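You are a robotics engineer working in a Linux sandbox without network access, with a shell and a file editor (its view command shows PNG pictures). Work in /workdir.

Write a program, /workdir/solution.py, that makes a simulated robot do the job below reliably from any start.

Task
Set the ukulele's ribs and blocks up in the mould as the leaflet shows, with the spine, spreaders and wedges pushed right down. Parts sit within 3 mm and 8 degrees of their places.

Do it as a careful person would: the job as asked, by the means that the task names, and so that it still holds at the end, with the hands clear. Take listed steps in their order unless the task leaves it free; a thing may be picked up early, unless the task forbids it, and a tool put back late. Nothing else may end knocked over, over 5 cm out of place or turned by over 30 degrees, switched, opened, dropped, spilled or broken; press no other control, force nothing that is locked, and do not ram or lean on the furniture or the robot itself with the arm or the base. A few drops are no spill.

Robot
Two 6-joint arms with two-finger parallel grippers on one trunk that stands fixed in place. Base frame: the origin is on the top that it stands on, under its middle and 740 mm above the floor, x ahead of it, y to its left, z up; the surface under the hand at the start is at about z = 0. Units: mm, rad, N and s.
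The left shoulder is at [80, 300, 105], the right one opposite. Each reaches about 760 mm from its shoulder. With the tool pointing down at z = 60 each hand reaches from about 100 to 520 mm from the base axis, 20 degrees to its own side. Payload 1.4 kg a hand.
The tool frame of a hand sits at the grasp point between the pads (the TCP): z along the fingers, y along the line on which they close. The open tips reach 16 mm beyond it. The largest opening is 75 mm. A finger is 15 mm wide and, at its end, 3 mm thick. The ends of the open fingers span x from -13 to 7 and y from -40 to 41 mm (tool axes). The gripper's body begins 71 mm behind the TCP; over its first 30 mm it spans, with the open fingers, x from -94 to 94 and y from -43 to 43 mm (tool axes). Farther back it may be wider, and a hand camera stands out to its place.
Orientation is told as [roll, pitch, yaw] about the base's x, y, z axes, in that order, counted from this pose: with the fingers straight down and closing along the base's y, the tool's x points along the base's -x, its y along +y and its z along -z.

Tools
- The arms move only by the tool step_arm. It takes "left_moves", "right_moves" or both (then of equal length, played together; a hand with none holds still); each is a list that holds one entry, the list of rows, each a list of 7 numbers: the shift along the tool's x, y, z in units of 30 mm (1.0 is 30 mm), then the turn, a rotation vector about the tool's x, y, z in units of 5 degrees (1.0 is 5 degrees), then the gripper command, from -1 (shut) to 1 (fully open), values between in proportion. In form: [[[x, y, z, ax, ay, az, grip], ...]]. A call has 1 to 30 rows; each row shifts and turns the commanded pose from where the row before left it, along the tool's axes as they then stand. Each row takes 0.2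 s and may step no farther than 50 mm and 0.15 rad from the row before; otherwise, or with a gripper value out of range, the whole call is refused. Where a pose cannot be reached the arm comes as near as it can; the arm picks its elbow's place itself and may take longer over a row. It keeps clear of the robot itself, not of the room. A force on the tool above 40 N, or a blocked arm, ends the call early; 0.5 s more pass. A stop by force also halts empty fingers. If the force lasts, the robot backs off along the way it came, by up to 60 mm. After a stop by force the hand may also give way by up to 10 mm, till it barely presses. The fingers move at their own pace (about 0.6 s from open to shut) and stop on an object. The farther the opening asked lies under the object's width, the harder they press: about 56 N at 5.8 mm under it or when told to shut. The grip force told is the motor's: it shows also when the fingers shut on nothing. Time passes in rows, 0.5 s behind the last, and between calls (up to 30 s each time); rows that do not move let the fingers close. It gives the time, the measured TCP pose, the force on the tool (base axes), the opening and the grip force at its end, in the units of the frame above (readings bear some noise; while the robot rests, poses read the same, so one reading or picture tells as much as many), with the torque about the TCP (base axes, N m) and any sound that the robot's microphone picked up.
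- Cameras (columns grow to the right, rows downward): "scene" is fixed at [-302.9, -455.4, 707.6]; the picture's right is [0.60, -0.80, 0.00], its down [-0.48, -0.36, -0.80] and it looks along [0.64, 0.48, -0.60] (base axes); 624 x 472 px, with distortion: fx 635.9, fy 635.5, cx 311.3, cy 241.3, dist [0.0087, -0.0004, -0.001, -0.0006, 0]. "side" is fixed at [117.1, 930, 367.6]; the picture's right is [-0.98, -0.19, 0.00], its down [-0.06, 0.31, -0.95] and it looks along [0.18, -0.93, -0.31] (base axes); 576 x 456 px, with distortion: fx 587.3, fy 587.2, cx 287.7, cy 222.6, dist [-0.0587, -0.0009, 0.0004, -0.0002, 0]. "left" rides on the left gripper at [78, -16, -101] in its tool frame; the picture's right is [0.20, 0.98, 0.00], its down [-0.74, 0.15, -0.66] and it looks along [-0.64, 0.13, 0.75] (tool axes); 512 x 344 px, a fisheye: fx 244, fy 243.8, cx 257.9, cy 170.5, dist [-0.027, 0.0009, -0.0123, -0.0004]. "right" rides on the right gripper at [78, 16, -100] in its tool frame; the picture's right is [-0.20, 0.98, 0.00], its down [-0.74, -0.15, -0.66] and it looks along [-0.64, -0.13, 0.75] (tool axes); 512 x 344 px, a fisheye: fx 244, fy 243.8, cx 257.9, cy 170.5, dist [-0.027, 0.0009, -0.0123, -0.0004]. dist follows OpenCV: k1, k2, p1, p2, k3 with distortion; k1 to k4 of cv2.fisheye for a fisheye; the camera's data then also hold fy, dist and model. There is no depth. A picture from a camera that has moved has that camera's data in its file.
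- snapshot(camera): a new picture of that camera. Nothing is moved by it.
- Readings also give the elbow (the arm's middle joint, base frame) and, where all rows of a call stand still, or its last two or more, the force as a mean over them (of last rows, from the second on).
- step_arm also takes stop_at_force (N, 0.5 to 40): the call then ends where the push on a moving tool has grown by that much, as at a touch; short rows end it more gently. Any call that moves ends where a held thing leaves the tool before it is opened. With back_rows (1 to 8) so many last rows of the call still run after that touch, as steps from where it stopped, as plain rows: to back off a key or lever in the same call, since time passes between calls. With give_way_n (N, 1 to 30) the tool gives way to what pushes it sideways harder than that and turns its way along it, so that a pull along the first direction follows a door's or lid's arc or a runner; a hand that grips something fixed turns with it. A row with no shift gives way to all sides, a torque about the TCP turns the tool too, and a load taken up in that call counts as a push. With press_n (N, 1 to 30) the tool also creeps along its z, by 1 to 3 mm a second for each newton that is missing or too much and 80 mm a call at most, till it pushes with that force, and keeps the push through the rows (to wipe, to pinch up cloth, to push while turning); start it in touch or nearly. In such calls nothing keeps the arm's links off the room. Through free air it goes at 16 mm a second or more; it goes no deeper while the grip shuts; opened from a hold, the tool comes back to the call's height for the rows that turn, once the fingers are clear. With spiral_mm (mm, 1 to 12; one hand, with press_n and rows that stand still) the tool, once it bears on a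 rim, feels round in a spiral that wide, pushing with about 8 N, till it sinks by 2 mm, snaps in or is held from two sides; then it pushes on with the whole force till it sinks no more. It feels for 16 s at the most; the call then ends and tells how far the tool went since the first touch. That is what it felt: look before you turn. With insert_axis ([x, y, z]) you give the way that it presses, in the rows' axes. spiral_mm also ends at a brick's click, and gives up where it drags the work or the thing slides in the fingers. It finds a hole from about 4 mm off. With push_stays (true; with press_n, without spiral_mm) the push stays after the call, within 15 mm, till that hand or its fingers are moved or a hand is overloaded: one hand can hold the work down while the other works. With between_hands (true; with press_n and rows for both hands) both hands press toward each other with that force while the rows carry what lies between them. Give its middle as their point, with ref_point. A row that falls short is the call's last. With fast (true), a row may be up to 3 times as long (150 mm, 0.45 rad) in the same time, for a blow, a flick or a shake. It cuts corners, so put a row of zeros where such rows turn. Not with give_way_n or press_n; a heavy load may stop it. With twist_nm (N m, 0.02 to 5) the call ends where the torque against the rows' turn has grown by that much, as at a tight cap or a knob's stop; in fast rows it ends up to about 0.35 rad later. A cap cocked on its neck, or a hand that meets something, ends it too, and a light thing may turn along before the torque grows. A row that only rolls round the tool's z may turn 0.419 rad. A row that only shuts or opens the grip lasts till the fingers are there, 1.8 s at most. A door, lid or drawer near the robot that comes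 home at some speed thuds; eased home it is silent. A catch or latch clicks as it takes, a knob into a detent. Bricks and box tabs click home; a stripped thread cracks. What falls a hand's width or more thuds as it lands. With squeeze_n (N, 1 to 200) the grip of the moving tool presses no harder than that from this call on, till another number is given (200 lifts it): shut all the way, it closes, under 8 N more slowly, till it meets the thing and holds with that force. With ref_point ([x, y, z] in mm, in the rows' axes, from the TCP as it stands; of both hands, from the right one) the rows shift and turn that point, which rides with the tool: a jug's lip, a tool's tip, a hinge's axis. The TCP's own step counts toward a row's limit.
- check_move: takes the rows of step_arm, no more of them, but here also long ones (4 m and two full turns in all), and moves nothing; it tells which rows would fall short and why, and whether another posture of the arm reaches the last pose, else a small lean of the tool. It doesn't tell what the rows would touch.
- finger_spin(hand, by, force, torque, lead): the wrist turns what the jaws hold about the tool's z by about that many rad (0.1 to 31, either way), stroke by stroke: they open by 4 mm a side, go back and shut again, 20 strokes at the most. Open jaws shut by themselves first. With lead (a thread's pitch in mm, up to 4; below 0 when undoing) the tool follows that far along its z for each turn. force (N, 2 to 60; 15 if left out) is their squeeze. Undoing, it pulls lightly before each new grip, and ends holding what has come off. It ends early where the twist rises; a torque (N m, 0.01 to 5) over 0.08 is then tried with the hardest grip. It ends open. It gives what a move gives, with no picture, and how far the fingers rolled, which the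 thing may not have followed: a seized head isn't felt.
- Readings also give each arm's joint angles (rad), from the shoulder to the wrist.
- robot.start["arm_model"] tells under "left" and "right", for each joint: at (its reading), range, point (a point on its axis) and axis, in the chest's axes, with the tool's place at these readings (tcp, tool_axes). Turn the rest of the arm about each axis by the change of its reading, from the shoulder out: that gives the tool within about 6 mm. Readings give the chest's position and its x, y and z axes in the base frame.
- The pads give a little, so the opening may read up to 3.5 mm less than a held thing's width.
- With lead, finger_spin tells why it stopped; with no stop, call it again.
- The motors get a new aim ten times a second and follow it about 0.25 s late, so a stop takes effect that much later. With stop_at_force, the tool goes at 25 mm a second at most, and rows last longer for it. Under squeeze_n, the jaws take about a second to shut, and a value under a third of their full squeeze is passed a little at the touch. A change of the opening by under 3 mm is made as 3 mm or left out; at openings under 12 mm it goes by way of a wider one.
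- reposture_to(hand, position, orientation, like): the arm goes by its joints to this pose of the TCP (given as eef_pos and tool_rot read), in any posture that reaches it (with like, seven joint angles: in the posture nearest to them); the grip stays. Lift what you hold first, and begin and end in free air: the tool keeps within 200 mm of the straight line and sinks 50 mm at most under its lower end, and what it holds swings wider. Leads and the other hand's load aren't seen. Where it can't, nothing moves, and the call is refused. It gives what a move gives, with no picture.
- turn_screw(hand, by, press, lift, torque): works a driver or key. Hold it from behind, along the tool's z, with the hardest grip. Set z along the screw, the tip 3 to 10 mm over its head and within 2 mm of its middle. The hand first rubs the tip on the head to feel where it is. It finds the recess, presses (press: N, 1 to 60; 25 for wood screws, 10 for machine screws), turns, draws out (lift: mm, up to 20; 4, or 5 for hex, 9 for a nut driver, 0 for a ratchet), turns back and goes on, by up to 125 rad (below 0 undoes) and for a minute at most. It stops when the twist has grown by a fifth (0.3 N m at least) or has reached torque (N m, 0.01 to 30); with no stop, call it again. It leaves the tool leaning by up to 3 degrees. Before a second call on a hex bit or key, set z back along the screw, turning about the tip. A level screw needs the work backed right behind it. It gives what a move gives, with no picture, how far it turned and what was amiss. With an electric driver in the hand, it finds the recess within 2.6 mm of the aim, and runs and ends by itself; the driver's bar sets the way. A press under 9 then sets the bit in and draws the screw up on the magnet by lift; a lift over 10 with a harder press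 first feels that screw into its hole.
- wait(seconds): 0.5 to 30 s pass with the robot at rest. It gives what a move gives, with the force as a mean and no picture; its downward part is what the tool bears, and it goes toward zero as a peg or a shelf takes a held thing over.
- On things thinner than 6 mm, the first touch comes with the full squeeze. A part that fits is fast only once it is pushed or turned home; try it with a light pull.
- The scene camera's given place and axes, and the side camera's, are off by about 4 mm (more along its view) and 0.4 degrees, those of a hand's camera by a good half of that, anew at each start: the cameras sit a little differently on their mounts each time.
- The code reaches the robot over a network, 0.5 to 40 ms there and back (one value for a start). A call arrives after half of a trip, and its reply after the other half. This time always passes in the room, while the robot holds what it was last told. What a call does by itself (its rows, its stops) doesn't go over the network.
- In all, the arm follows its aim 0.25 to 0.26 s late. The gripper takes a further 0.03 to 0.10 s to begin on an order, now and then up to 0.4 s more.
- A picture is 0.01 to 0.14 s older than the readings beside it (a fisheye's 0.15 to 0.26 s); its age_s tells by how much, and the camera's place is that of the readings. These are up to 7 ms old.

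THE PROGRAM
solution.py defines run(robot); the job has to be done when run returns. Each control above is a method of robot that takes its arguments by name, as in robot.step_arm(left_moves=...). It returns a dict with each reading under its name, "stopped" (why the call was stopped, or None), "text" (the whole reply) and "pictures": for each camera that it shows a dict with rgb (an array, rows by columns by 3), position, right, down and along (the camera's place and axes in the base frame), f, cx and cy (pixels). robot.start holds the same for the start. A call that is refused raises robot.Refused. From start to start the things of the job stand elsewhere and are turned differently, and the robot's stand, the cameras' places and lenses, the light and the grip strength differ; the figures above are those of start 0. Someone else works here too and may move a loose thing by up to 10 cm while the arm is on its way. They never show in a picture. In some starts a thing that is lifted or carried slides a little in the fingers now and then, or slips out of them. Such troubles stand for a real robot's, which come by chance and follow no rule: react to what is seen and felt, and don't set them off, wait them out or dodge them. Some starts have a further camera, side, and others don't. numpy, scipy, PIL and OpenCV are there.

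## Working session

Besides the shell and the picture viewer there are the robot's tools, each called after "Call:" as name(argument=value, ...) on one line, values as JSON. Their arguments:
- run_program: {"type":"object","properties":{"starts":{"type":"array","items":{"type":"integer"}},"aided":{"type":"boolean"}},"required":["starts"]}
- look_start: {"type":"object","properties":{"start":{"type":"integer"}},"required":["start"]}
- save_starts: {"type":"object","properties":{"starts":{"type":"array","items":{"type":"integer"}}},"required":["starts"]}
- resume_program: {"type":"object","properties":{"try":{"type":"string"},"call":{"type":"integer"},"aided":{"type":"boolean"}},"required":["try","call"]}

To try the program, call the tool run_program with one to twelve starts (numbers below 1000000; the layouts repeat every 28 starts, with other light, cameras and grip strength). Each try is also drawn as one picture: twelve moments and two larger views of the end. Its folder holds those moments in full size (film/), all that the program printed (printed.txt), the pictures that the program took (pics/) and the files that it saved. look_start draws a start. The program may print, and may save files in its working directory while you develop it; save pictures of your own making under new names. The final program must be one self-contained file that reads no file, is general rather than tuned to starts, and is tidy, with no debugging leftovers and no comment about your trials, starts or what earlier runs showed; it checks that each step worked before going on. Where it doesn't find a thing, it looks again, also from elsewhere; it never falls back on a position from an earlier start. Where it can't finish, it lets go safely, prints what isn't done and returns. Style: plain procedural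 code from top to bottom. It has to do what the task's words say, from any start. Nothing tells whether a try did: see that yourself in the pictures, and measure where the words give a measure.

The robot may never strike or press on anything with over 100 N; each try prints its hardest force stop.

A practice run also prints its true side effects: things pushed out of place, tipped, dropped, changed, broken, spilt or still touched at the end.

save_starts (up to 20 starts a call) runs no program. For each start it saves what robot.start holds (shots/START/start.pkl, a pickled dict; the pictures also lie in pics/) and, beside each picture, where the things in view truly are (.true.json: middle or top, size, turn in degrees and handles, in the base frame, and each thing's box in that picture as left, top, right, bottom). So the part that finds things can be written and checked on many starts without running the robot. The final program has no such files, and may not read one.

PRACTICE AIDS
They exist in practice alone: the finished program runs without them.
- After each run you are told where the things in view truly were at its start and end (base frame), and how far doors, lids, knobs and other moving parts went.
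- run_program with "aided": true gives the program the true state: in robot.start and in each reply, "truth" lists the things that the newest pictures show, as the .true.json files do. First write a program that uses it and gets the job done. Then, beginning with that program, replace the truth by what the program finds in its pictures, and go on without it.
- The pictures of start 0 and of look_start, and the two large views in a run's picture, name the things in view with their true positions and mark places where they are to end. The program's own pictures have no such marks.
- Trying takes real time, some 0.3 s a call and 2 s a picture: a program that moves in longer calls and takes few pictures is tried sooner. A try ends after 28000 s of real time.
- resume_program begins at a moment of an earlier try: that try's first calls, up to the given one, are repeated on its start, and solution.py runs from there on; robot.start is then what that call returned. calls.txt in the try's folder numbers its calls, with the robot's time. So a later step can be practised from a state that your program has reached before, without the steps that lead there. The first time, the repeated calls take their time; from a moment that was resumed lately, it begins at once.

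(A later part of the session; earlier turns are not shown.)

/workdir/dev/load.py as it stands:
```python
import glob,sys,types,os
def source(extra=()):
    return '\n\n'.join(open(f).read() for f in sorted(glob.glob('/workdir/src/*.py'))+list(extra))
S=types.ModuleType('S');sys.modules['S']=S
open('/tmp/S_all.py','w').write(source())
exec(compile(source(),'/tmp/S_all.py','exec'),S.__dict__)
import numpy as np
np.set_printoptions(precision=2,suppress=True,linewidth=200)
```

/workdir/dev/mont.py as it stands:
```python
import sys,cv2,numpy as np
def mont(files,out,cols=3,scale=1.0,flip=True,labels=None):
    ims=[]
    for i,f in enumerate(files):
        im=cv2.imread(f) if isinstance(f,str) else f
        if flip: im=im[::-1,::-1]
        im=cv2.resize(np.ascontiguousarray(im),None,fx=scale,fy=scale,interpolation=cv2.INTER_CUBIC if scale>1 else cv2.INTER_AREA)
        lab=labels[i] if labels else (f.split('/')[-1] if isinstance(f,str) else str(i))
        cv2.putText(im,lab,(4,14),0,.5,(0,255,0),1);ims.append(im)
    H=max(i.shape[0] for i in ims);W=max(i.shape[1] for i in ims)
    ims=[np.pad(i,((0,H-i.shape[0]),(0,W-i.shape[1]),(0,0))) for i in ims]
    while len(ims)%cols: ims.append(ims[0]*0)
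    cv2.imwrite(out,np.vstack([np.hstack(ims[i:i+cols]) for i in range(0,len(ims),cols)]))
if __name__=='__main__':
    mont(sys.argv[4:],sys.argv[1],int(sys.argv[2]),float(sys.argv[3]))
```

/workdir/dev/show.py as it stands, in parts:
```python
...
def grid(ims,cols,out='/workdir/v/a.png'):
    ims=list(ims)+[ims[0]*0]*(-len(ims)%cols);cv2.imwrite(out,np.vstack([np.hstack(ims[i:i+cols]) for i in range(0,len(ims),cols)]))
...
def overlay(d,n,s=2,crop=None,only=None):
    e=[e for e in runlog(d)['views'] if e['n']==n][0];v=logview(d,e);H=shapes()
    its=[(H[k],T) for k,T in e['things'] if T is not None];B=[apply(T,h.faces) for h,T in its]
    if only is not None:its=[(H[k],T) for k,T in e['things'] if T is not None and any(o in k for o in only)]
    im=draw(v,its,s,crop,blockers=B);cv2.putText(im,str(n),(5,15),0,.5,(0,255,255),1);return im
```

```bash
cd /workdir; show(){ awk -v a=$2 -v b=$3 '{n=substr($1,2,length($1)-2)+0} n>=a && n<=b' runs/$1/trace.txt | cut -c1-140; }; show 044_start108 192 262; echo; show 044_start111 84 150; echo;  show 044_start128 378 425
```

```text
[204]    watch  26.2 -285.9  31.0   0.1  -0.0 -19.1 q0.48/32 FREE op17.6 [ 2 -1 -4] ih 
[204] TAKEN spine off plan   1.1   0.3   1.8   0.1   0.1   0.2 op 17.6
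[207]    watch   0.2  -0.0  76.6  -0.4   0.1   0.8 q0.69/482 op17.6 [0 0 2] ih 
[207]   gate rise 4.8 aside [2.5 2.5]
[209]    watch   1.1  -1.8   7.0   6.9   0.2  -0.2 q0.60/370 op17.6 [3 5 0] ih 
[211]    watch   2.4  -1.8   7.6   7.0  -0.2  -0.7 q0.59/372 op17.6 [-2 -5 -1] ih 
[213]    watch   2.1   0.1   8.0   6.2  -0.2   0.4 q0.62/400 op17.6 [-3 -7 -2] ih 
[215]    watch   1.5   0.6   9.3   6.9  -0.4  -0.2 q0.65/401 op17.6 [4 5 1] ih 
[217]    watch   4.5   6.0   9.7   8.0  -1.2   0.2 q0.63/408 op17.6 [ 1 -1  5] ih 
[219]    watch   7.1   3.3   8.0   8.2  -0.7  -0.3 q0.61/402 op17.6 [-1 -2  7] ih 
[224]    watch  -1.9 -11.8   7.0  -1.0   1.3  -2.2 q0.58/388 op17.6 [ 1 -5  8] ih 
[224]   -> FAILED
[225]   gate rise 4.8 aside [2.5 3.7]
[227]    watch   3.1   1.3   7.9   6.5  -0.3   0.2 q0.60/398 op17.6 [2 5 0] ih 
[229]    watch   0.9   3.6   8.7   6.9  -0.1  -0.0 q0.61/393 op17.6 [ 1  0 -3] ih 
[231]    watch   2.0   5.8  13.3   7.6  -0.6  -0.1 q0.65/407 op17.6 [ 2  1 -2] ih 
[233]    watch   4.5   0.2   8.2   6.5  -0.6  -0.1 q0.61/402 op17.6 [0 0 2] ih 
[235]    watch   4.8   8.9   8.0   8.5  -0.6  -0.6 q0.62/411 op17.6 [ 1 -1  5] ih 
[237]    watch   4.9  10.1   8.1   8.5  -0.8  -0.2 q0.61/410 op17.6 [0 0 8] ih 
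[242]    watch  -2.0 -13.8   7.0  -0.9   1.3  -2.7 q0.59/400 op17.6 [ 1 -5  8] ih 
[242]   -> FAILED
[243]   gate rise 4.8 aside [2.5 1.3]
[245]    watch   1.2  -2.7   8.1   6.2  -0.1   0.1 q0.57/376 op17.6 [2 5 0] ih 
[247]    watch   0.6  -0.4   8.5   6.7  -0.0  -0.3 q0.60/398 op17.6 [ 0  0 -4] ih 
[249]    watch   1.9   2.3  10.3   7.3  -0.6   0.2 q0.60/401 op17.6 [ 2  1 -2] ih 
[251]    watch   6.3   6.3  10.0   8.5  -1.6  -0.6 q0.60/414 op17.6 [-1  0  5] ih 
[253]    watch   6.7   4.6   8.8   8.4  -1.2  -0.7 q0.59/411 op17.6 [-1 -3  8] ih 
[258]    watch  -3.6 -14.4   7.2  -1.3   1.6  -2.5 q0.61/401 op17.6 [-1 -5  8] ih 
[258]   -> FAILED
[259]   gate rise 4.8 aside [3.7 3.7]
[261]    watch   1.7  -0.6   8.1   6.0  -0.0   0.1 q0.58/402 op17.6 [3 6 0] ih 

[97]    watch   2.2 -139.3  29.2  -0.2  -0.2   2.0 q0.72/508 op1.4 [ 0 -1 -4] ih 
[97] TAKEN right rib off plan  -1.1  -0.0  -0.1  -0.2  -0.0   3.3 op 1.4
[99]    watch  -0.6   3.3  65.2   0.3  -0.2  -0.4 q0.78/561 op1.4 [-5 -3 -3] ih 
[99]   gate rise 54.8 aside [ 2.2 -4. ]
[101]    watch   4.1  -2.6  65.7  -3.9  -2.1  -0.1 q0.78/577 op1.4 [-4 -3 -2] ih 
[103]    watch   0.7  -4.2  62.8  -4.6  -1.5   0.3 q0.77/593 op1.4 [5 2 2] ih 
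[105]    watch   1.0  -3.3  65.6  -4.3  -2.0   0.7 q0.78/588 op1.4 [ 0  0 -3] ih 
[107]    watch   3.4  -2.6  67.8  -4.0  -2.3  -0.1 q0.80/579 op1.4 [-1  0 -4] ih 
[109]    watch   2.9  -4.3  56.0  -4.1  -2.0   0.5 q0.77/579 op1.4 [4 2 1] ih 
[109]   -> passed
[109]   gate rise 35.6 aside [ 2.2 -2.2]
[111]    watch   1.3  -0.7  45.8  -4.0  -2.1   0.2 q0.77/569 op1.4 [6 2 1] ih 
[113]    watch   0.9  -1.5  38.6  -3.3  -1.6   0.1 q0.74/564 op1.4 [0 2 5] ih 
[118]    watch  -0.7   1.5  36.0   0.7  -0.4   0.3 q0.73/570 op1.4 [ 0  1 13] ih 
[118]   -> FAILED
[119]   gate rise 35.6 aside [ 2.2 -1. ]
[121]    watch   3.8  -0.6  45.7  -3.6  -2.1   0.1 q0.75/558 op1.4 [-5 -2 -2] ih 
[123]    watch   2.3  -2.2  46.3  -4.3  -2.0   0.0 q0.75/557 op1.4 [-4 -3 -3] ih 
[125]    watch   1.8  -1.2  46.8  -4.1  -1.9   0.1 q0.76/565 op1.4 [-4 -3 -4] ih 
[127]    watch   0.6  -0.1  40.1  -2.9  -2.7   0.4 q0.74/555 op1.4 [ 4 -1  6] ih   0.3   0.7   0.8   1.1  -1.0   0.3
[132]    watch  -0.0   1.2  35.5  -0.4  -0.1   0.3 q0.72/578 op1.4 [ 1  1 16] ih   0.7  -0.3  -1.8  -0.8   0.5  -0.3
[132]   -> FAILED
[133]   gate rise 35.6 aside [ 2.2 -3.4]
[135]    watch   1.8  -2.4  47.7  -3.9  -2.1   0.2 q0.75/572 op1.4 [ 1 -1 -2] ih 
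[137]    watch   0.9  -3.2  41.9  -3.2  -2.8   0.8 q0.75/570 op1.4 [ 2 -1  6] ih  -0.1   1.0   2.9   1.2  -0.8   0.6
[142]    watch   0.1   1.0  35.9  -0.7  -0.3   0.4 q0.73/574 op1.4 [ 2  2 16] ih   0.6  -0.6  -2.5  -0.9   0.3  -0.3
[142]   -> FAILED
[143]   gate rise 35.6 aside [ 3.4 -1. ]
[145]    watch   3.5  -0.9  46.3  -3.9  -1.7  -0.1 q0.77/567 op1.4 [ 1 -1 -3] ih 
[147]    watch   6.9  -0.1  38.2  -4.1  -2.6  -0.2 q0.75/550 op1.4 [5 2 2] ih 

[379]    watch   5.0  -0.4  21.7  -0.2  -7.3  -0.1 q0.56/964 op15.2 [ 0  2 -3] ih 
[381]    watch   6.0  -0.9  19.4   0.1  -7.7   0.0 q0.61/946 op15.2 [2 0 9] ih 
[383]    watch   6.1  -0.8  19.6  -0.7  -7.5   0.0 q0.60/923 op15.2 [ 1 -1 12] ih 
[387]    watch  -3.9   0.7   3.6  -0.4   1.5  -0.0 q0.59/826 op15.2 [-5  2 -1] ih 
[387]   -> FAILED
[388]   gate rise 17.3 aside [1.8 1.2]
[390]    watch  -0.8   1.4  18.2   0.2  -5.9  -0.1 q0.58/947 op15.2 [ 6 -3  0] ih 
[392]    watch  -0.7   1.2  18.6   0.2  -6.0   0.0 q0.57/952 op15.2 [-2  0 -4] ih 
[394]    watch  -0.6   1.4  19.6   0.2  -6.1  -0.2 q0.57/956 op15.2 [-2 -2 -3] ih 
[396]    watch  -0.5   1.5  19.8   0.3  -6.1  -0.6 q0.58/964 op15.2 [-3 -2 -4] ih 
[398]    watch   8.6  -0.2  19.8  -0.5  -8.0   0.6 q0.61/914 op15.2 [-1  0  8] ih 
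[400]    watch   8.7  -0.1  19.8  -1.0  -8.2   0.4 q0.60/903 op15.2 [ 1 -2 14] ih 
[404]    watch  -3.8   0.8   3.3  -0.5   1.7   0.6 q0.59/821 op15.2 [-6  3 -1] ih 
[404]   -> FAILED
[405]   gate rise 17.3 aside [ 1.8 -1.2]
[407]    watch   5.3   0.1  20.0   0.0  -7.2   0.3 q0.57/951 op15.2 [ 6 -3  1] ih 
[409]    watch   4.3  -0.5  23.0   0.0  -7.7   0.1 q0.58/979 op15.2 [ 1 -1 -2] ih 
[411]    watch   4.2  -1.3  18.9  -0.0  -7.4  -0.4 q0.58/940 op15.2 [ 2  0 11] ih 
[413]    watch   4.6  -1.2  18.9  -0.7  -7.2   0.2 q0.60/927 op15.2 [ 0 -1 13] ih 
[417]    watch  -3.6   1.1   2.3  -0.2   2.4   0.4 q0.61/822 op15.2 [-6  2 -1] ih 
[417]   -> FAILED
[418]   gate rise 17.3 aside [3.  1.2]
[420]    watch   5.1   1.3  20.9  -0.1  -7.3   0.3 q0.61/954 op15.2 [ 7 -3  1] ih 
[422]    watch   5.9   1.1  19.1  -0.1  -7.6   0.2 q0.61/919 op15.2 [ 0  0 10] ih 
[424]    watch   5.9   1.0  19.1  -0.7  -7.4   0.1 q0.59/909 op15.2 [-2 -1 13] ih 
```

```bash
cd /workdir/dev; grep -n "PLAN spine" -A0 ../runs/044_start108/trace.txt | cut -c1-200; awk '{n=substr($1,2,length($1)-2)+0} n>=318 && n<=356' ../runs/044_start108/trace.txt | cut -c1-140; cat > /tmp/q.py <<'E'
from show import *
d='044_start108'
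grid([overlay(d,n,2,(60,40,460,300),only=['spine']) for n in (215,217,224,237)],2)
E
PYTHONPATH=.:$PYTHONPATH python3 /tmp/q.py
```

```text
74:[191] PLAN spine right cost 3.6 tilt 8 tcp [-31.3   0.   33.5] open 38 w 18.0 src [  23. -287.  160.] tgt [-0.  0. 10.  0.]
--
143:[319] PLAN spine right cost 2.1 tilt 16 tcp [-22.5   0.   29.3] open 38 w 18.0 src [ -52. -288.   98.] tgt [-0.  0. 10.  0.]
[319]   check left rib q0.69/72   0.5   0.1  -0.4   1.2  -0.8  -0.2
[319] SEATED left rib   0.5   0.1   0.0   0.0   0.0  -0.2 t 520.4
[319]   check right rib q0.72/202   0.2  -1.2  -0.2  -1.1  -0.5   0.3
[319] SEATED right rib   0.2  -1.2   0.0   0.0   0.0   0.3 t 520.4
[319]   check neck block q0.60/115   1.2  -0.9   0.6  -0.5  -1.2  -0.8
[319] SEATED neck block   1.2  -0.9   0.0   0.0   0.0  -0.9 t 520.4
[319]   check tail block q0.61/98   0.1  -0.2   1.0  -0.2   0.2  -1.1
[319] SEATED tail block   0.1  -0.2   0.0   0.0   0.0  -1.1 t 520.4
[319] ASSEMBLY OK
[319] == checkpoint t 520.4 spine
[319] PLAN spine right cost 2.1 tilt 16 tcp [-22.5   0.   29.3] open 38 w 18.0 src [ -52. -288.   98.] tgt [-0.  0. 10.  0.]
[331]    watch -49.2 -286.6  35.3  -0.6   0.4 -82.3 q0.57/28 FREE op17.6 [ 0  0 -4] ih 
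[331] TAKEN spine off plan   1.3  -0.4   0.5  -0.1  -0.0   0.1 op 17.6
[333]    watch  -1.3   2.9  85.8   0.6   0.0   0.1 q0.59/484 op17.6 [-3 -5 -2] ih 
[333]   gate rise 4.8 aside [2.5 2.5]
[335]    watch  -0.8   0.2   6.3   6.3  -0.3   0.2 q0.59/441 op17.6 [4 7 0] ih 
[337]    watch   2.3   3.6   9.7   7.2  -0.5   0.2 q0.59/454 op17.6 [-1  0 -4] ih 
[339]    watch   2.9   2.3   4.5   7.1  -0.6  -0.2 q0.59/425 op17.6 [0 0 6] ih 
[344]    watch  -0.3  -0.6   0.1  -0.2  -0.2  -0.2 q0.56/432 op17.6 [-3 -4  1] ih 
[344]   -> passed
[348]    watch  -0.4  -0.2  -0.0   0.7   0.2  -0.2 q0.56/429 op17.6 [4 5 0] ih 
[351] LETGO q0.52/183  -0.7   0.2   9.0   0.7  -0.5  -0.4
[351]   check spine q0.52/183  -0.2   0.2  -0.6   0.7  -0.5  -0.4
[351] SEATED spine  -0.2   0.2   0.0   0.0   0.0  -0.4 t 570.6
[351] == checkpoint t 570.6 long spreader
[351] PLAN long spreader left cost 1.9 tilt 0 tcp [23.   0.  36.3] open 36 w 16.0 src [ 63. 289.  30.] tgt [-60.   0.  14. -90.]
```

View /workdir/v/a.png

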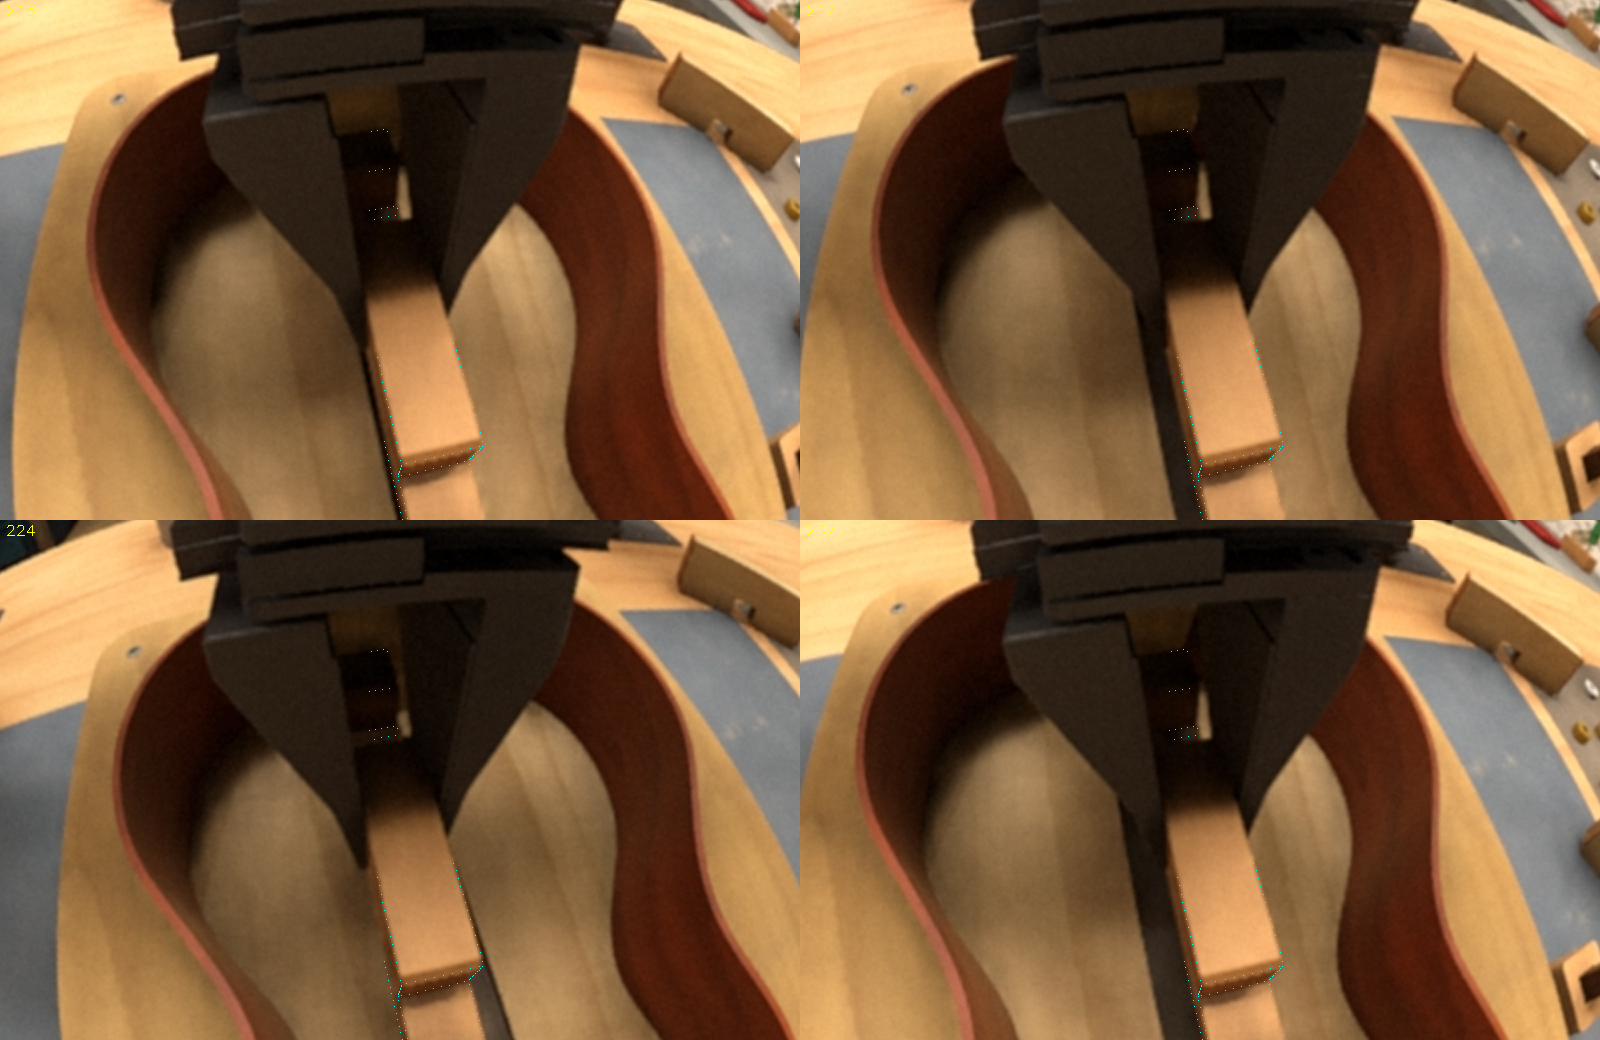

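```bash
cd /workdir/dev; awk '{n=substr($1,2,length($1)-2)+0} n>=173 && n<=240' ../runs/044_start111/trace.txt | cut -c1-140;  grep "PLAN right rib\|SEATED left" ../runs/044_start111/trace.txt | head -3; cat > /tmp/q.py <<'E'
from show import *
d='044_start111'
grid([overlay(d,n,2,None,only=['rib']) for n in (113,118)],1)
E
PYTHONPATH=.:$PYTHONPATH python3 /tmp/q.py
```

```text
[173] PRINT Trouble while setting the right rib: it does not go into its place.
[176]    watch -94.9 -225.0  29.6   0.1  -0.5 -49.5 q0.79/214 op1.4 [1 1 2] ih 
[178]    watch -94.3 -222.9  -6.9  -0.1  -0.0 -49.6 q0.77/102 op1.4 [-1 -1  1] ih 
[182] LETGO q0.72/122 -96.1 -271.9  -0.1   0.0  -0.1 -49.2
[182] CHECK_ASSEMBLY
[184]   check left rib q0.74/280   0.7   0.3   0.1   0.6  -0.3  -0.5
[184] SEATED left rib   0.7   0.3   0.0   0.0   0.0  -0.5 t 330.2
[184] ASSEMBLY OK
[184] == checkpoint t 330.2 right rib
[184] PLAN right rib right cost 2.2 tilt 8 tcp [ -7.6 -13.2  56.7] open 23 w 2.6 src [ -96. -272.  -49.] tgt [  0. -50.  14.   0.]
[196]    watch -95.9 -221.9  32.1  -0.0   0.1 -48.2 q0.78/220 op1.1 [ 0  0 -4] ih 
[196] TAKEN right rib off plan   0.5   0.7   1.2   0.3  -0.2   1.5 op 1.1
[198]    watch  -3.6   0.9  66.0  -0.2   1.1   0.2 q0.78/546 op1.1 [-4 -3 -2] ih  -0.6  -0.1  -2.4  -0.3   0.8   0.5
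[198]   gate rise 54.8 aside [ 2.2 -4. ]
[200]    watch   1.6  -3.5  66.6  -3.8  -2.2  -0.0 q0.78/550 op1.1 [5 1 3] ih 
[202]    watch   2.1  -4.2  56.7  -4.1  -2.2  -0.1 q0.78/543 op1.1 [ 0 -1  2] ih 
[202]   -> passed
[202]   gate rise 35.6 aside [ 2.2 -2.2]
[204]    watch   1.5  -3.1  46.1  -4.2  -2.0   0.1 q0.75/533 op1.1 [ 1 -1  2] ih 
[206]    watch   0.2  -1.6  45.5  -4.3  -1.8  -0.1 q0.77/544 op1.1 [-4 -2 -3] ih 
[208]    watch  -0.4  -0.4  45.4  -3.9  -1.6   0.5 q0.75/555 op1.1 [-4 -1 -2] ih 
[210]    watch   0.1  -1.9  45.6  -4.2  -1.7   0.4 q0.76/552 op1.1 [-4 -1 -3] ih 
[212]    watch   0.7  -3.6  39.7  -3.2  -2.0  -0.2 q0.78/525 op1.4 [5 1 8] ih   0.1   0.7   1.4   1.1  -0.4  -0.2
[217]    watch   0.2  -0.3  35.7  -1.4   0.4   0.3 q0.74/529 op1.1 [ 2  1 16] ih  -0.7  -1.1  -1.8  -1.3   1.1  -0.1
[217]   -> FAILED
[218]   gate rise 35.6 aside [ 2.2 -1. ]
[220]    watch   4.5   0.1  47.6  -3.7  -2.5   0.2 q0.75/536 op1.1 [4 1 1] ih 
[222]    watch   1.5  -2.0  47.3  -4.1  -2.0   0.1 q0.76/538 op1.1 [ 1 -2  1] ih 
[224]    watch   1.5  -0.1  46.3  -3.8  -1.8   0.1 q0.75/539 op1.1 [0 0 2] ih 
[226]    watch   0.2  -0.6  38.0  -4.0  -1.6   0.1 q0.75/533 op1.1 [2 0 6] ih 
[231]    watch  -0.5   1.9  21.8   0.2   0.3   0.2 q0.74/502 op1.1 [2 0 3] ih 
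[231]   -> passed
[235]    watch   0.8   0.2  -0.2  -0.1  -0.0  -0.2 q0.73/476 op1.1 [-5 -4 -2] ih 
[238] LETGO q0.69/63   0.7 -50.1  14.2  -0.2  -0.1  -0.2
[238]   check right rib q0.69/63   0.7  -0.1  -0.2  -0.2  -0.1  -0.2
[238] SEATED right rib   0.7  -0.1   0.0   0.0   0.0  -0.2 t 392.9
[238] == checkpoint t 392.9 neck block
[239] PLAN neck block right cost 2.7 tilt 16 tcp [ 0.   5.5 71.1] open 58 w 38.0 src [ -65. -152.   91.] tgt [106.   0.  10.  90.]
[83] SEATED left rib   0.3  -0.1   0.0   0.0   0.0  -0.0 t 202.2
[83] PLAN right rib right cost 2.1 tilt 0 tcp [ -6.5 -12.5  56.8] open 23 w 2.6 src [  -1. -190.   -0.] tgt [  0. -50.  14.   0.]
[184] SEATED left rib   0.7   0.3   0.0   0.0   0.0  -0.5 t 330.2
```

View /workdir/v/a.png

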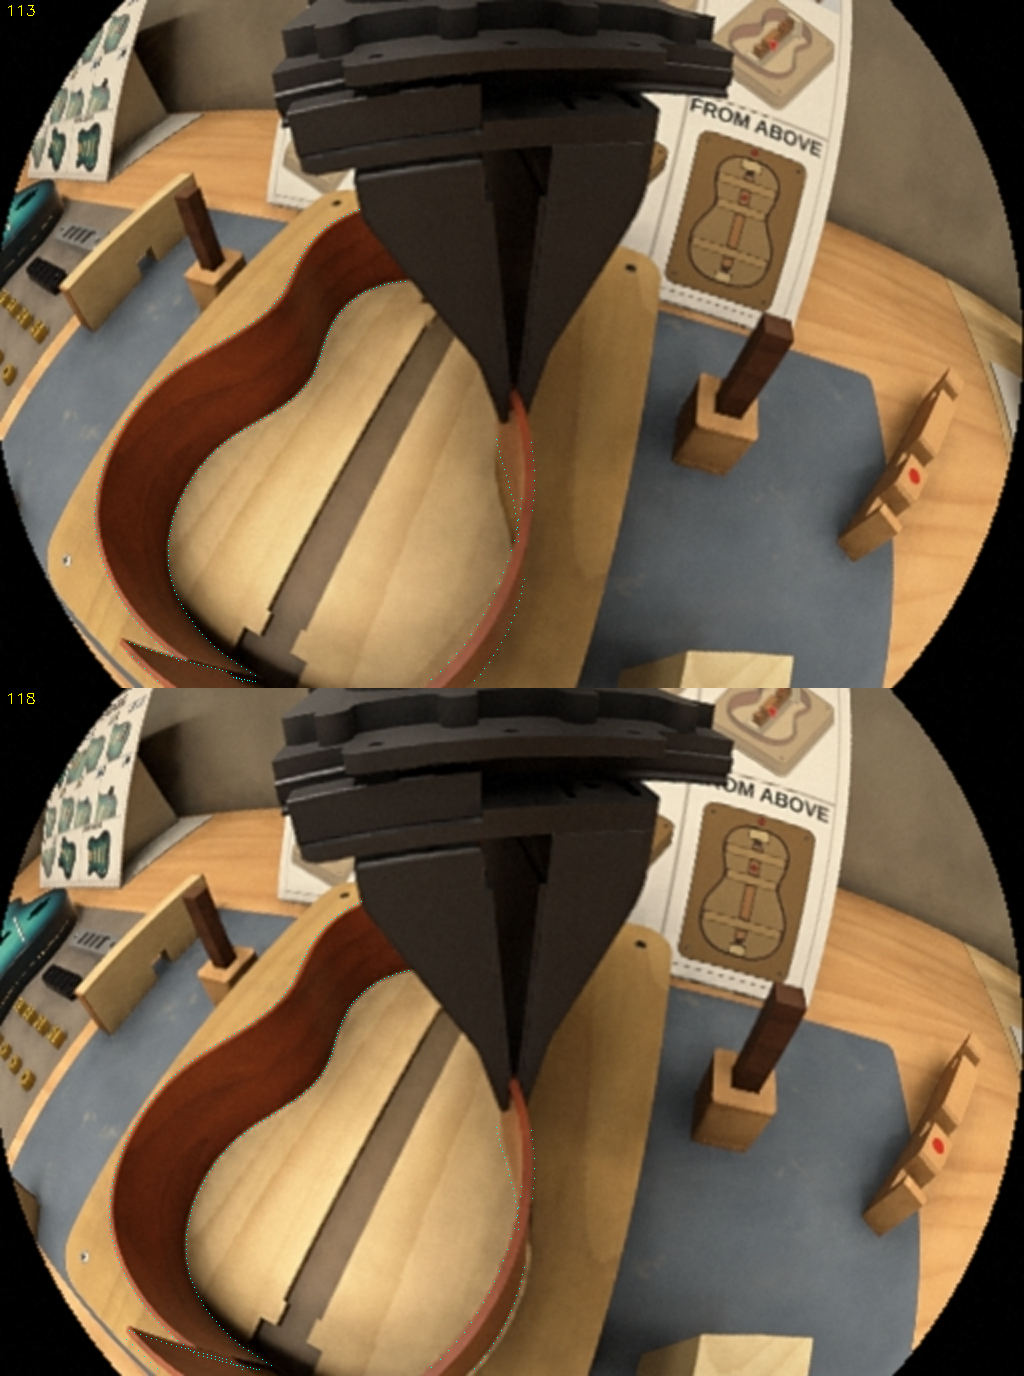

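```bash
cd /workdir; wc -l src/*.py; cat src/80_seating.py
```

```text
   20 src/00_head.py
   60 src/10_geometry.py
  243 src/20_shapes.py
  268 src/30_vision.py
  178 src/40_arm.py
  265 src/50_motion.py
  232 src/60_looking.py
  187 src/65_finding.py
  185 src/70_planning.py
  140 src/75_handling.py
  155 src/80_seating.py
   86 src/90_job.py
 2019 total
# ---------------------------------------------------------------------------------------------
# Seating a part
#
# The fits are closer than the arm can aim. So a part meets a narrow opening leaning and a little
# aside, dips its lowest corner in, is pushed sideways against the walls, and is then set upright.
# ---------------------------------------------------------------------------------------------

RIB_TOP = MOULD_FLOOR + RIB_HEIGHT
SPINE_TOP = GROOVE_FLOOR + SPINE[Z]
PLACE_TOLERANCE = np.array([2.9, 2.9, 2.3, 0.1, 0.1, 0.1])
DISTURBED = np.array([6.0, 6.0, 5.0, 0.04, 0.04, 0.04])
SECOND_TRIES = 1.2 * np.array([(0, 0), (0, 1), (0, -1), (1, 1), (-1, -1), (0, 0)])
PRESS = 12.0


def new_gate(rim, corner, aside=(0, 0), lean=(0, 0), pushes=(), tolerance=1.0, feeler=None,
             depth=2.0):
    """A rim that the part's corner has to pass by some depth: how far aside and with what roll
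    and pitch it comes, the forces (each with its point) that it is then pushed with, and one
    that keeps it against a wall on the way down."""
    return SimpleNamespace(rise=rim - corner[Z], corner=np.array(corner), aside=np.array(aside),
                           lean=np.radians(lean), pushes=pushes, tolerance=tolerance,
                           feeler=feeler, depth=depth)


def gates(job, part):
    """The rims that the part meets on its way down, from the top."""
    x, y, z = middle = part.goal[:3, 3]
    length, thickness, _ = np.ptp(part.shape.points, axis=0)
    side, out = np.sign(y), np.sign(x)
    if part.kind == "rib":
        tail, waist = (-length / 2, 0, z), (0, 30 * side, MOULD_TOP)
        if len(assembly(job)) == 1:
            return [new_gate(MOULD_TOP, tail, (1.5, -3 * side), (0, -2), [((-2, 0), waist)])]
        return [new_gate(RIB_TOP, tail, (2.2, 4 * side), (4 * side, -2), tolerance=1.5),
                new_gate(MOULD_TOP, tail, (2.2, 2.2 * side), (4 * side, -2),
                         [((-2, 0), tail), ((-2, -2 * side), waist)])]
    if part.kind == "block":
        corner = (x - out * thickness / 2, -length / 2, z)
        return [new_gate(RIB_TOP, corner, (-5 * out, 2), (3, -6 * out), tolerance=2.5),
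                new_gate(MOULD_FLOOR, corner, (-0.5 * out, 2.5), (3, -6 * out),
                         [((-2.5 * out, -2.5), corner)], 1.3, (1.2 * out, 0, -1.5))]
    if part.kind == "spine":
        edge = -thickness / 2
        return [new_gate(MOULD_FLOOR, (x - length / 2, edge, z), (2.5, 2.5), (7, -0.5),
                         [((0, -2), (-40, edge, z)), ((-3, -3), (0, edge, z))], 1.2)]
    if part.kind == "spreader":
        bar = z + SPREADER_NOTCH[1]
        end, edge = (x, -length / 2, bar), (x - thickness / 2, 0, bar)
        return [new_gate(RIB_TOP, middle, tolerance=1.2, depth=4.0),
                new_gate(RIB_TOP, end, (0, 1.0), (np.degrees(7 / length), 0), [((0, -2), end)], 2.0,
                         (0, 1.2, -0.5)),
                new_gate(SPINE_TOP, edge, (1.8, 0), (0, -7), [((-2, 0), edge)], 1.3)]
    corner = (x, -thickness / 2, z)
    return [new_gate(GROOVE_FLOOR + BLOCK_HEIGHT, middle, (-4 * out, 0), tolerance=2.5),
            new_gate(SPINE_TOP, corner, (0.5 * out, 2), (6, -3 * out), tolerance=1.5,
                     feeler=(1.2 * out, 0, -0.5)),
            new_gate(MOULD_FLOOR, corner, (0, 2.2), (11, 0), [((0, -3), corner)], 1.5)]


def leaning(goal, gate, aside, rise):
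    turn = spin(X, gate.lean[0]) @ spin(Y, gate.lean[1])
    return shift(*aside, rise) @ shift(*gate.corner) @ turn @ shift(*-gate.corner) @ goal


def pass_gate(job, arm, goal, gate, aside):
    """Try once to take the held part past a rim; say whether it went."""
    def corner_rise():
        watch(job, arm, touching=True)
        return displacement(arm.held.pose, goal, gate.corner)[Z]

    low = max(gate.rise - gate.depth - 4, 0.0)
    above, below = (leaning(goal, gate, aside, rise) for rise in (gate.rise + 3.5, low))
    steer(job, arm, above, gate.corner + [*aside, gate.rise], gate.tolerance)
    if gate.feeler:
        push(job, arm, above, below, gate.feeler, gate.corner)
    else:
        bring_to(job, arm, below)
    rise = corner_rise()
    if not gate.pushes:
        return rise < gate.rise - gate.depth
    if rise > gate.rise - 0.5:
        push(job, arm, below, below, (0, 0, -2), gate.corner)
        rise = corner_rise()
    eased, dipped = (leaning(goal, gate, (0, 0), z) for z in (max(rise - 1, low), low))
    for force, point in gate.pushes:
        push(job, arm, eased, eased, (*force, -0.7), point)
    push(job, arm, eased, dipped, (*force, -1.5), point)
    push(job, arm, dipped, shift(z=low) @ goal, (*np.multiply(force, 0.7), -3), point)
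    rise = corner_rise()
    off = displacement(arm.held.pose, goal, goal[:3, 3])
    return (rise < gate.rise - gate.depth and np.abs(off[:2]).max() < 3.5
            and off[Z] < max(low - 2.5, 3))


def in_place(pose, goal, allowance=1.0):
    return (np.abs(displacement(pose, goal, goal[:3, 3])) < allowance * PLACE_TOLERANCE).all()


def seat(job, arm, goal):
    """Take the held part down past each rim, and press it home."""
    part, middle = arm.held, goal[:3, 3]
    for gate in gates(job, part):
        for offset in SECOND_TRIES:
            if pass_gate(job, arm, goal, gate, gate.aside + offset):
                break
            rise = displacement(part.pose, goal, gate.corner)[Z]
            back_off(job, arm, max(gate.rise + 7 - rise, 4))
        else:
            raise Setback("it does not go into its place")
    push(job, arm, shift(z=part.pose[Z, 3] - middle[Z]) @ goal, goal, (0, 0, -3), middle)
    outward = 5 * np.sign(middle[Y])
    for press in (PRESS, 2 * PRESS):
        push(job, arm, goal, goal, (0, outward, -press / (1 + abs(outward) / 2)), middle)
        push(job, arm, goal, goal, (0, 0, -1), middle)
        watch(job, arm, touching=True)
        if in_place(part.pose, goal):
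            return
    if not in_place(shift(z=-4) @ part.pose, goal):
        raise Setback("it does not go right down")


def check_seated(job, arm, part, goal, found):
    """Confirm, from other places if need be, that the part stands where it was set. The more
    views it takes, the harder it is to measure, and the more is allowed for that."""
    views, hiding = [], blockers(job, part)
    while not (found.quality > 0.38 and in_place(found.pose, goal, 1 + 0.13 * len(views))):
        if len(views) == 3:
            part.pose, part.seated = found.pose, False
            if found.quality < 0.42:
                lose(part)
            raise Setback(f"the {part.name} is not in its place")
        views.append(look_at(job, arm, apply(goal, part.shape.points[::10]), earlier=views))
        astray = fit_widely(views[-1], part.shape, goal, DISTURBED, goal, hiding)
        fits = [fit(views, part.shape, pose, JUST_LET_GO, blockers=hiding)
                for pose in (goal, found.pose, astray.pose)]
        found = max(fits, key=lambda each: each.quality + 0.08 * in_place(each.pose, goal))
    part.pose, part.seated = upright(found.pose, goal[Z, 3]), True


def over_mould(place):
    return place is not None and (np.abs(place[:2]) < MOULD_HALF).all()


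def check_assembly(job):
    """Look whether all that was set or let go in the mould is in its place."""
    arm = min(job.arms, key=lambda arm: arm.parked)
    parts = [part for part in job.parts if part is not arm.held
             and over_mould(part.last_place if part.pose is None else part.pose[:3, 3])]
    if parts:
        view = look_at(job, arm, np.vstack([apply(p.goal, p.shape.points[::25]) for p in parts]))
        for part in parts:
            found = fit_widely(view, part.shape, part.goal, DISTURBED, part.goal,
                               blockers(job, part))
            check_seated(job, arm, part, part.goal, found)
```

```bash
cd /workdir; cat src/90_job.py; cat src/00_head.py
```

```text
# ---------------------------------------------------------------------------------------------
# The job
# ---------------------------------------------------------------------------------------------

ATTEMPTS = 8


def empty_hands(job):
    for arm in job.arms:
        if arm.held is not None:
            put_down(job, arm, resting_place(job, arm))


def advance(job, part):
    """Take the part, unless a hand has it already, and bring it to its place or a stopover."""
    if not any(arm.held is part for arm in job.arms):
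        empty_hands(job)
        if part.pose is None:
            find_again(job, part)
        part.plan = plan_move(job, part)
        take(job, part, part.plan)
    arm, target = part.plan.arm, part.plan.target
    if over_mould(target[:3, 3]):
        carry_over(job, arm, target)
        seat(job, arm, target)
        check_seated(job, arm, part, target, let_go(job, arm))
    else:
        put_down(job, arm, target)


def recover(job):
    """Get the hand clear after a setback. What it holds is put down to be gripped anew, except
    a wedge, which hardly stands by itself."""
    arm = min(job.arms, key=lambda arm: arm.parked)
    part = arm.held
    if part is not None:
        part.pose = where_is(arm) @ arm.in_hand
        if arm.opening < 0.4 or "left the tool" in str(job.reply["stopped"]):
            arm.held = None
            lose(part)
    if arm.held is not None:
        back_off(job, arm, max(rise_to_clear(job, part, part.pose) - STANDOFF / 2, 10))
        if part.kind != "wedge":
            empty_hands(job)
    elif where_is(arm)[Z, 3] < ABOVE_PARTS + FINGERTIP:
        back_off(job, arm, 30)


def assemble(job):
    """Set the parts up in their order, going back to any that turns out to have left its place."""
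    while loose := [part for part in job.parts if not part.seated]:
        part = loose[0]
        if part.attempts == ATTEMPTS:
            raise Setback(f"the {part.name} could not be set in its place")
        part.attempts += 1
        try:
            advance(job, part)
            if len(loose) == 1 and part.seated:
                check_assembly(job)
        except Setback as setback:
            print(f"Trouble while setting the {part.name}: {setback}.")
            for remedy in (recover, check_assembly):
                with contextlib.suppress(Setback):
                    remedy(job)


def withdraw(job):
    """Set down whatever is still held, and park both hands."""
    with contextlib.suppress(Setback):
        empty_hands(job)
    for arm in job.arms:
        with contextlib.suppress(Setback):
            park(job, arm)


def run(robot):
    job = new_job(robot)
    try:
        set_out(job)
        find_missing(job, survey(job, 5))
        assemble(job)
    except Setback as setback:
        print(f"Stopping: {setback}.")
    withdraw(job)
    undone = [part.name for part in job.parts if not part.seated]
    print("Not done: " + ", ".join(undone) if undone else "All parts are in their places.")
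"""Set a ukulele's ribs, blocks, spine, spreaders and wedges up in their mould.

All places are in the mould's frame, in mm: the origin lies on the table under the mould's
middle, x points to its red dot and z up. Poses are 4 x 4 matrices.
"""
import contextlib
import functools
import itertools
import re
from types import SimpleNamespace

import cv2
import numpy as np
from scipy.interpolate import CubicSpline
from scipy.spatial import ConvexHull, cKDTree
from scipy.spatial.transform import Rotation


class Setback(Exception):
    """A step did not work; the text says how."""
```

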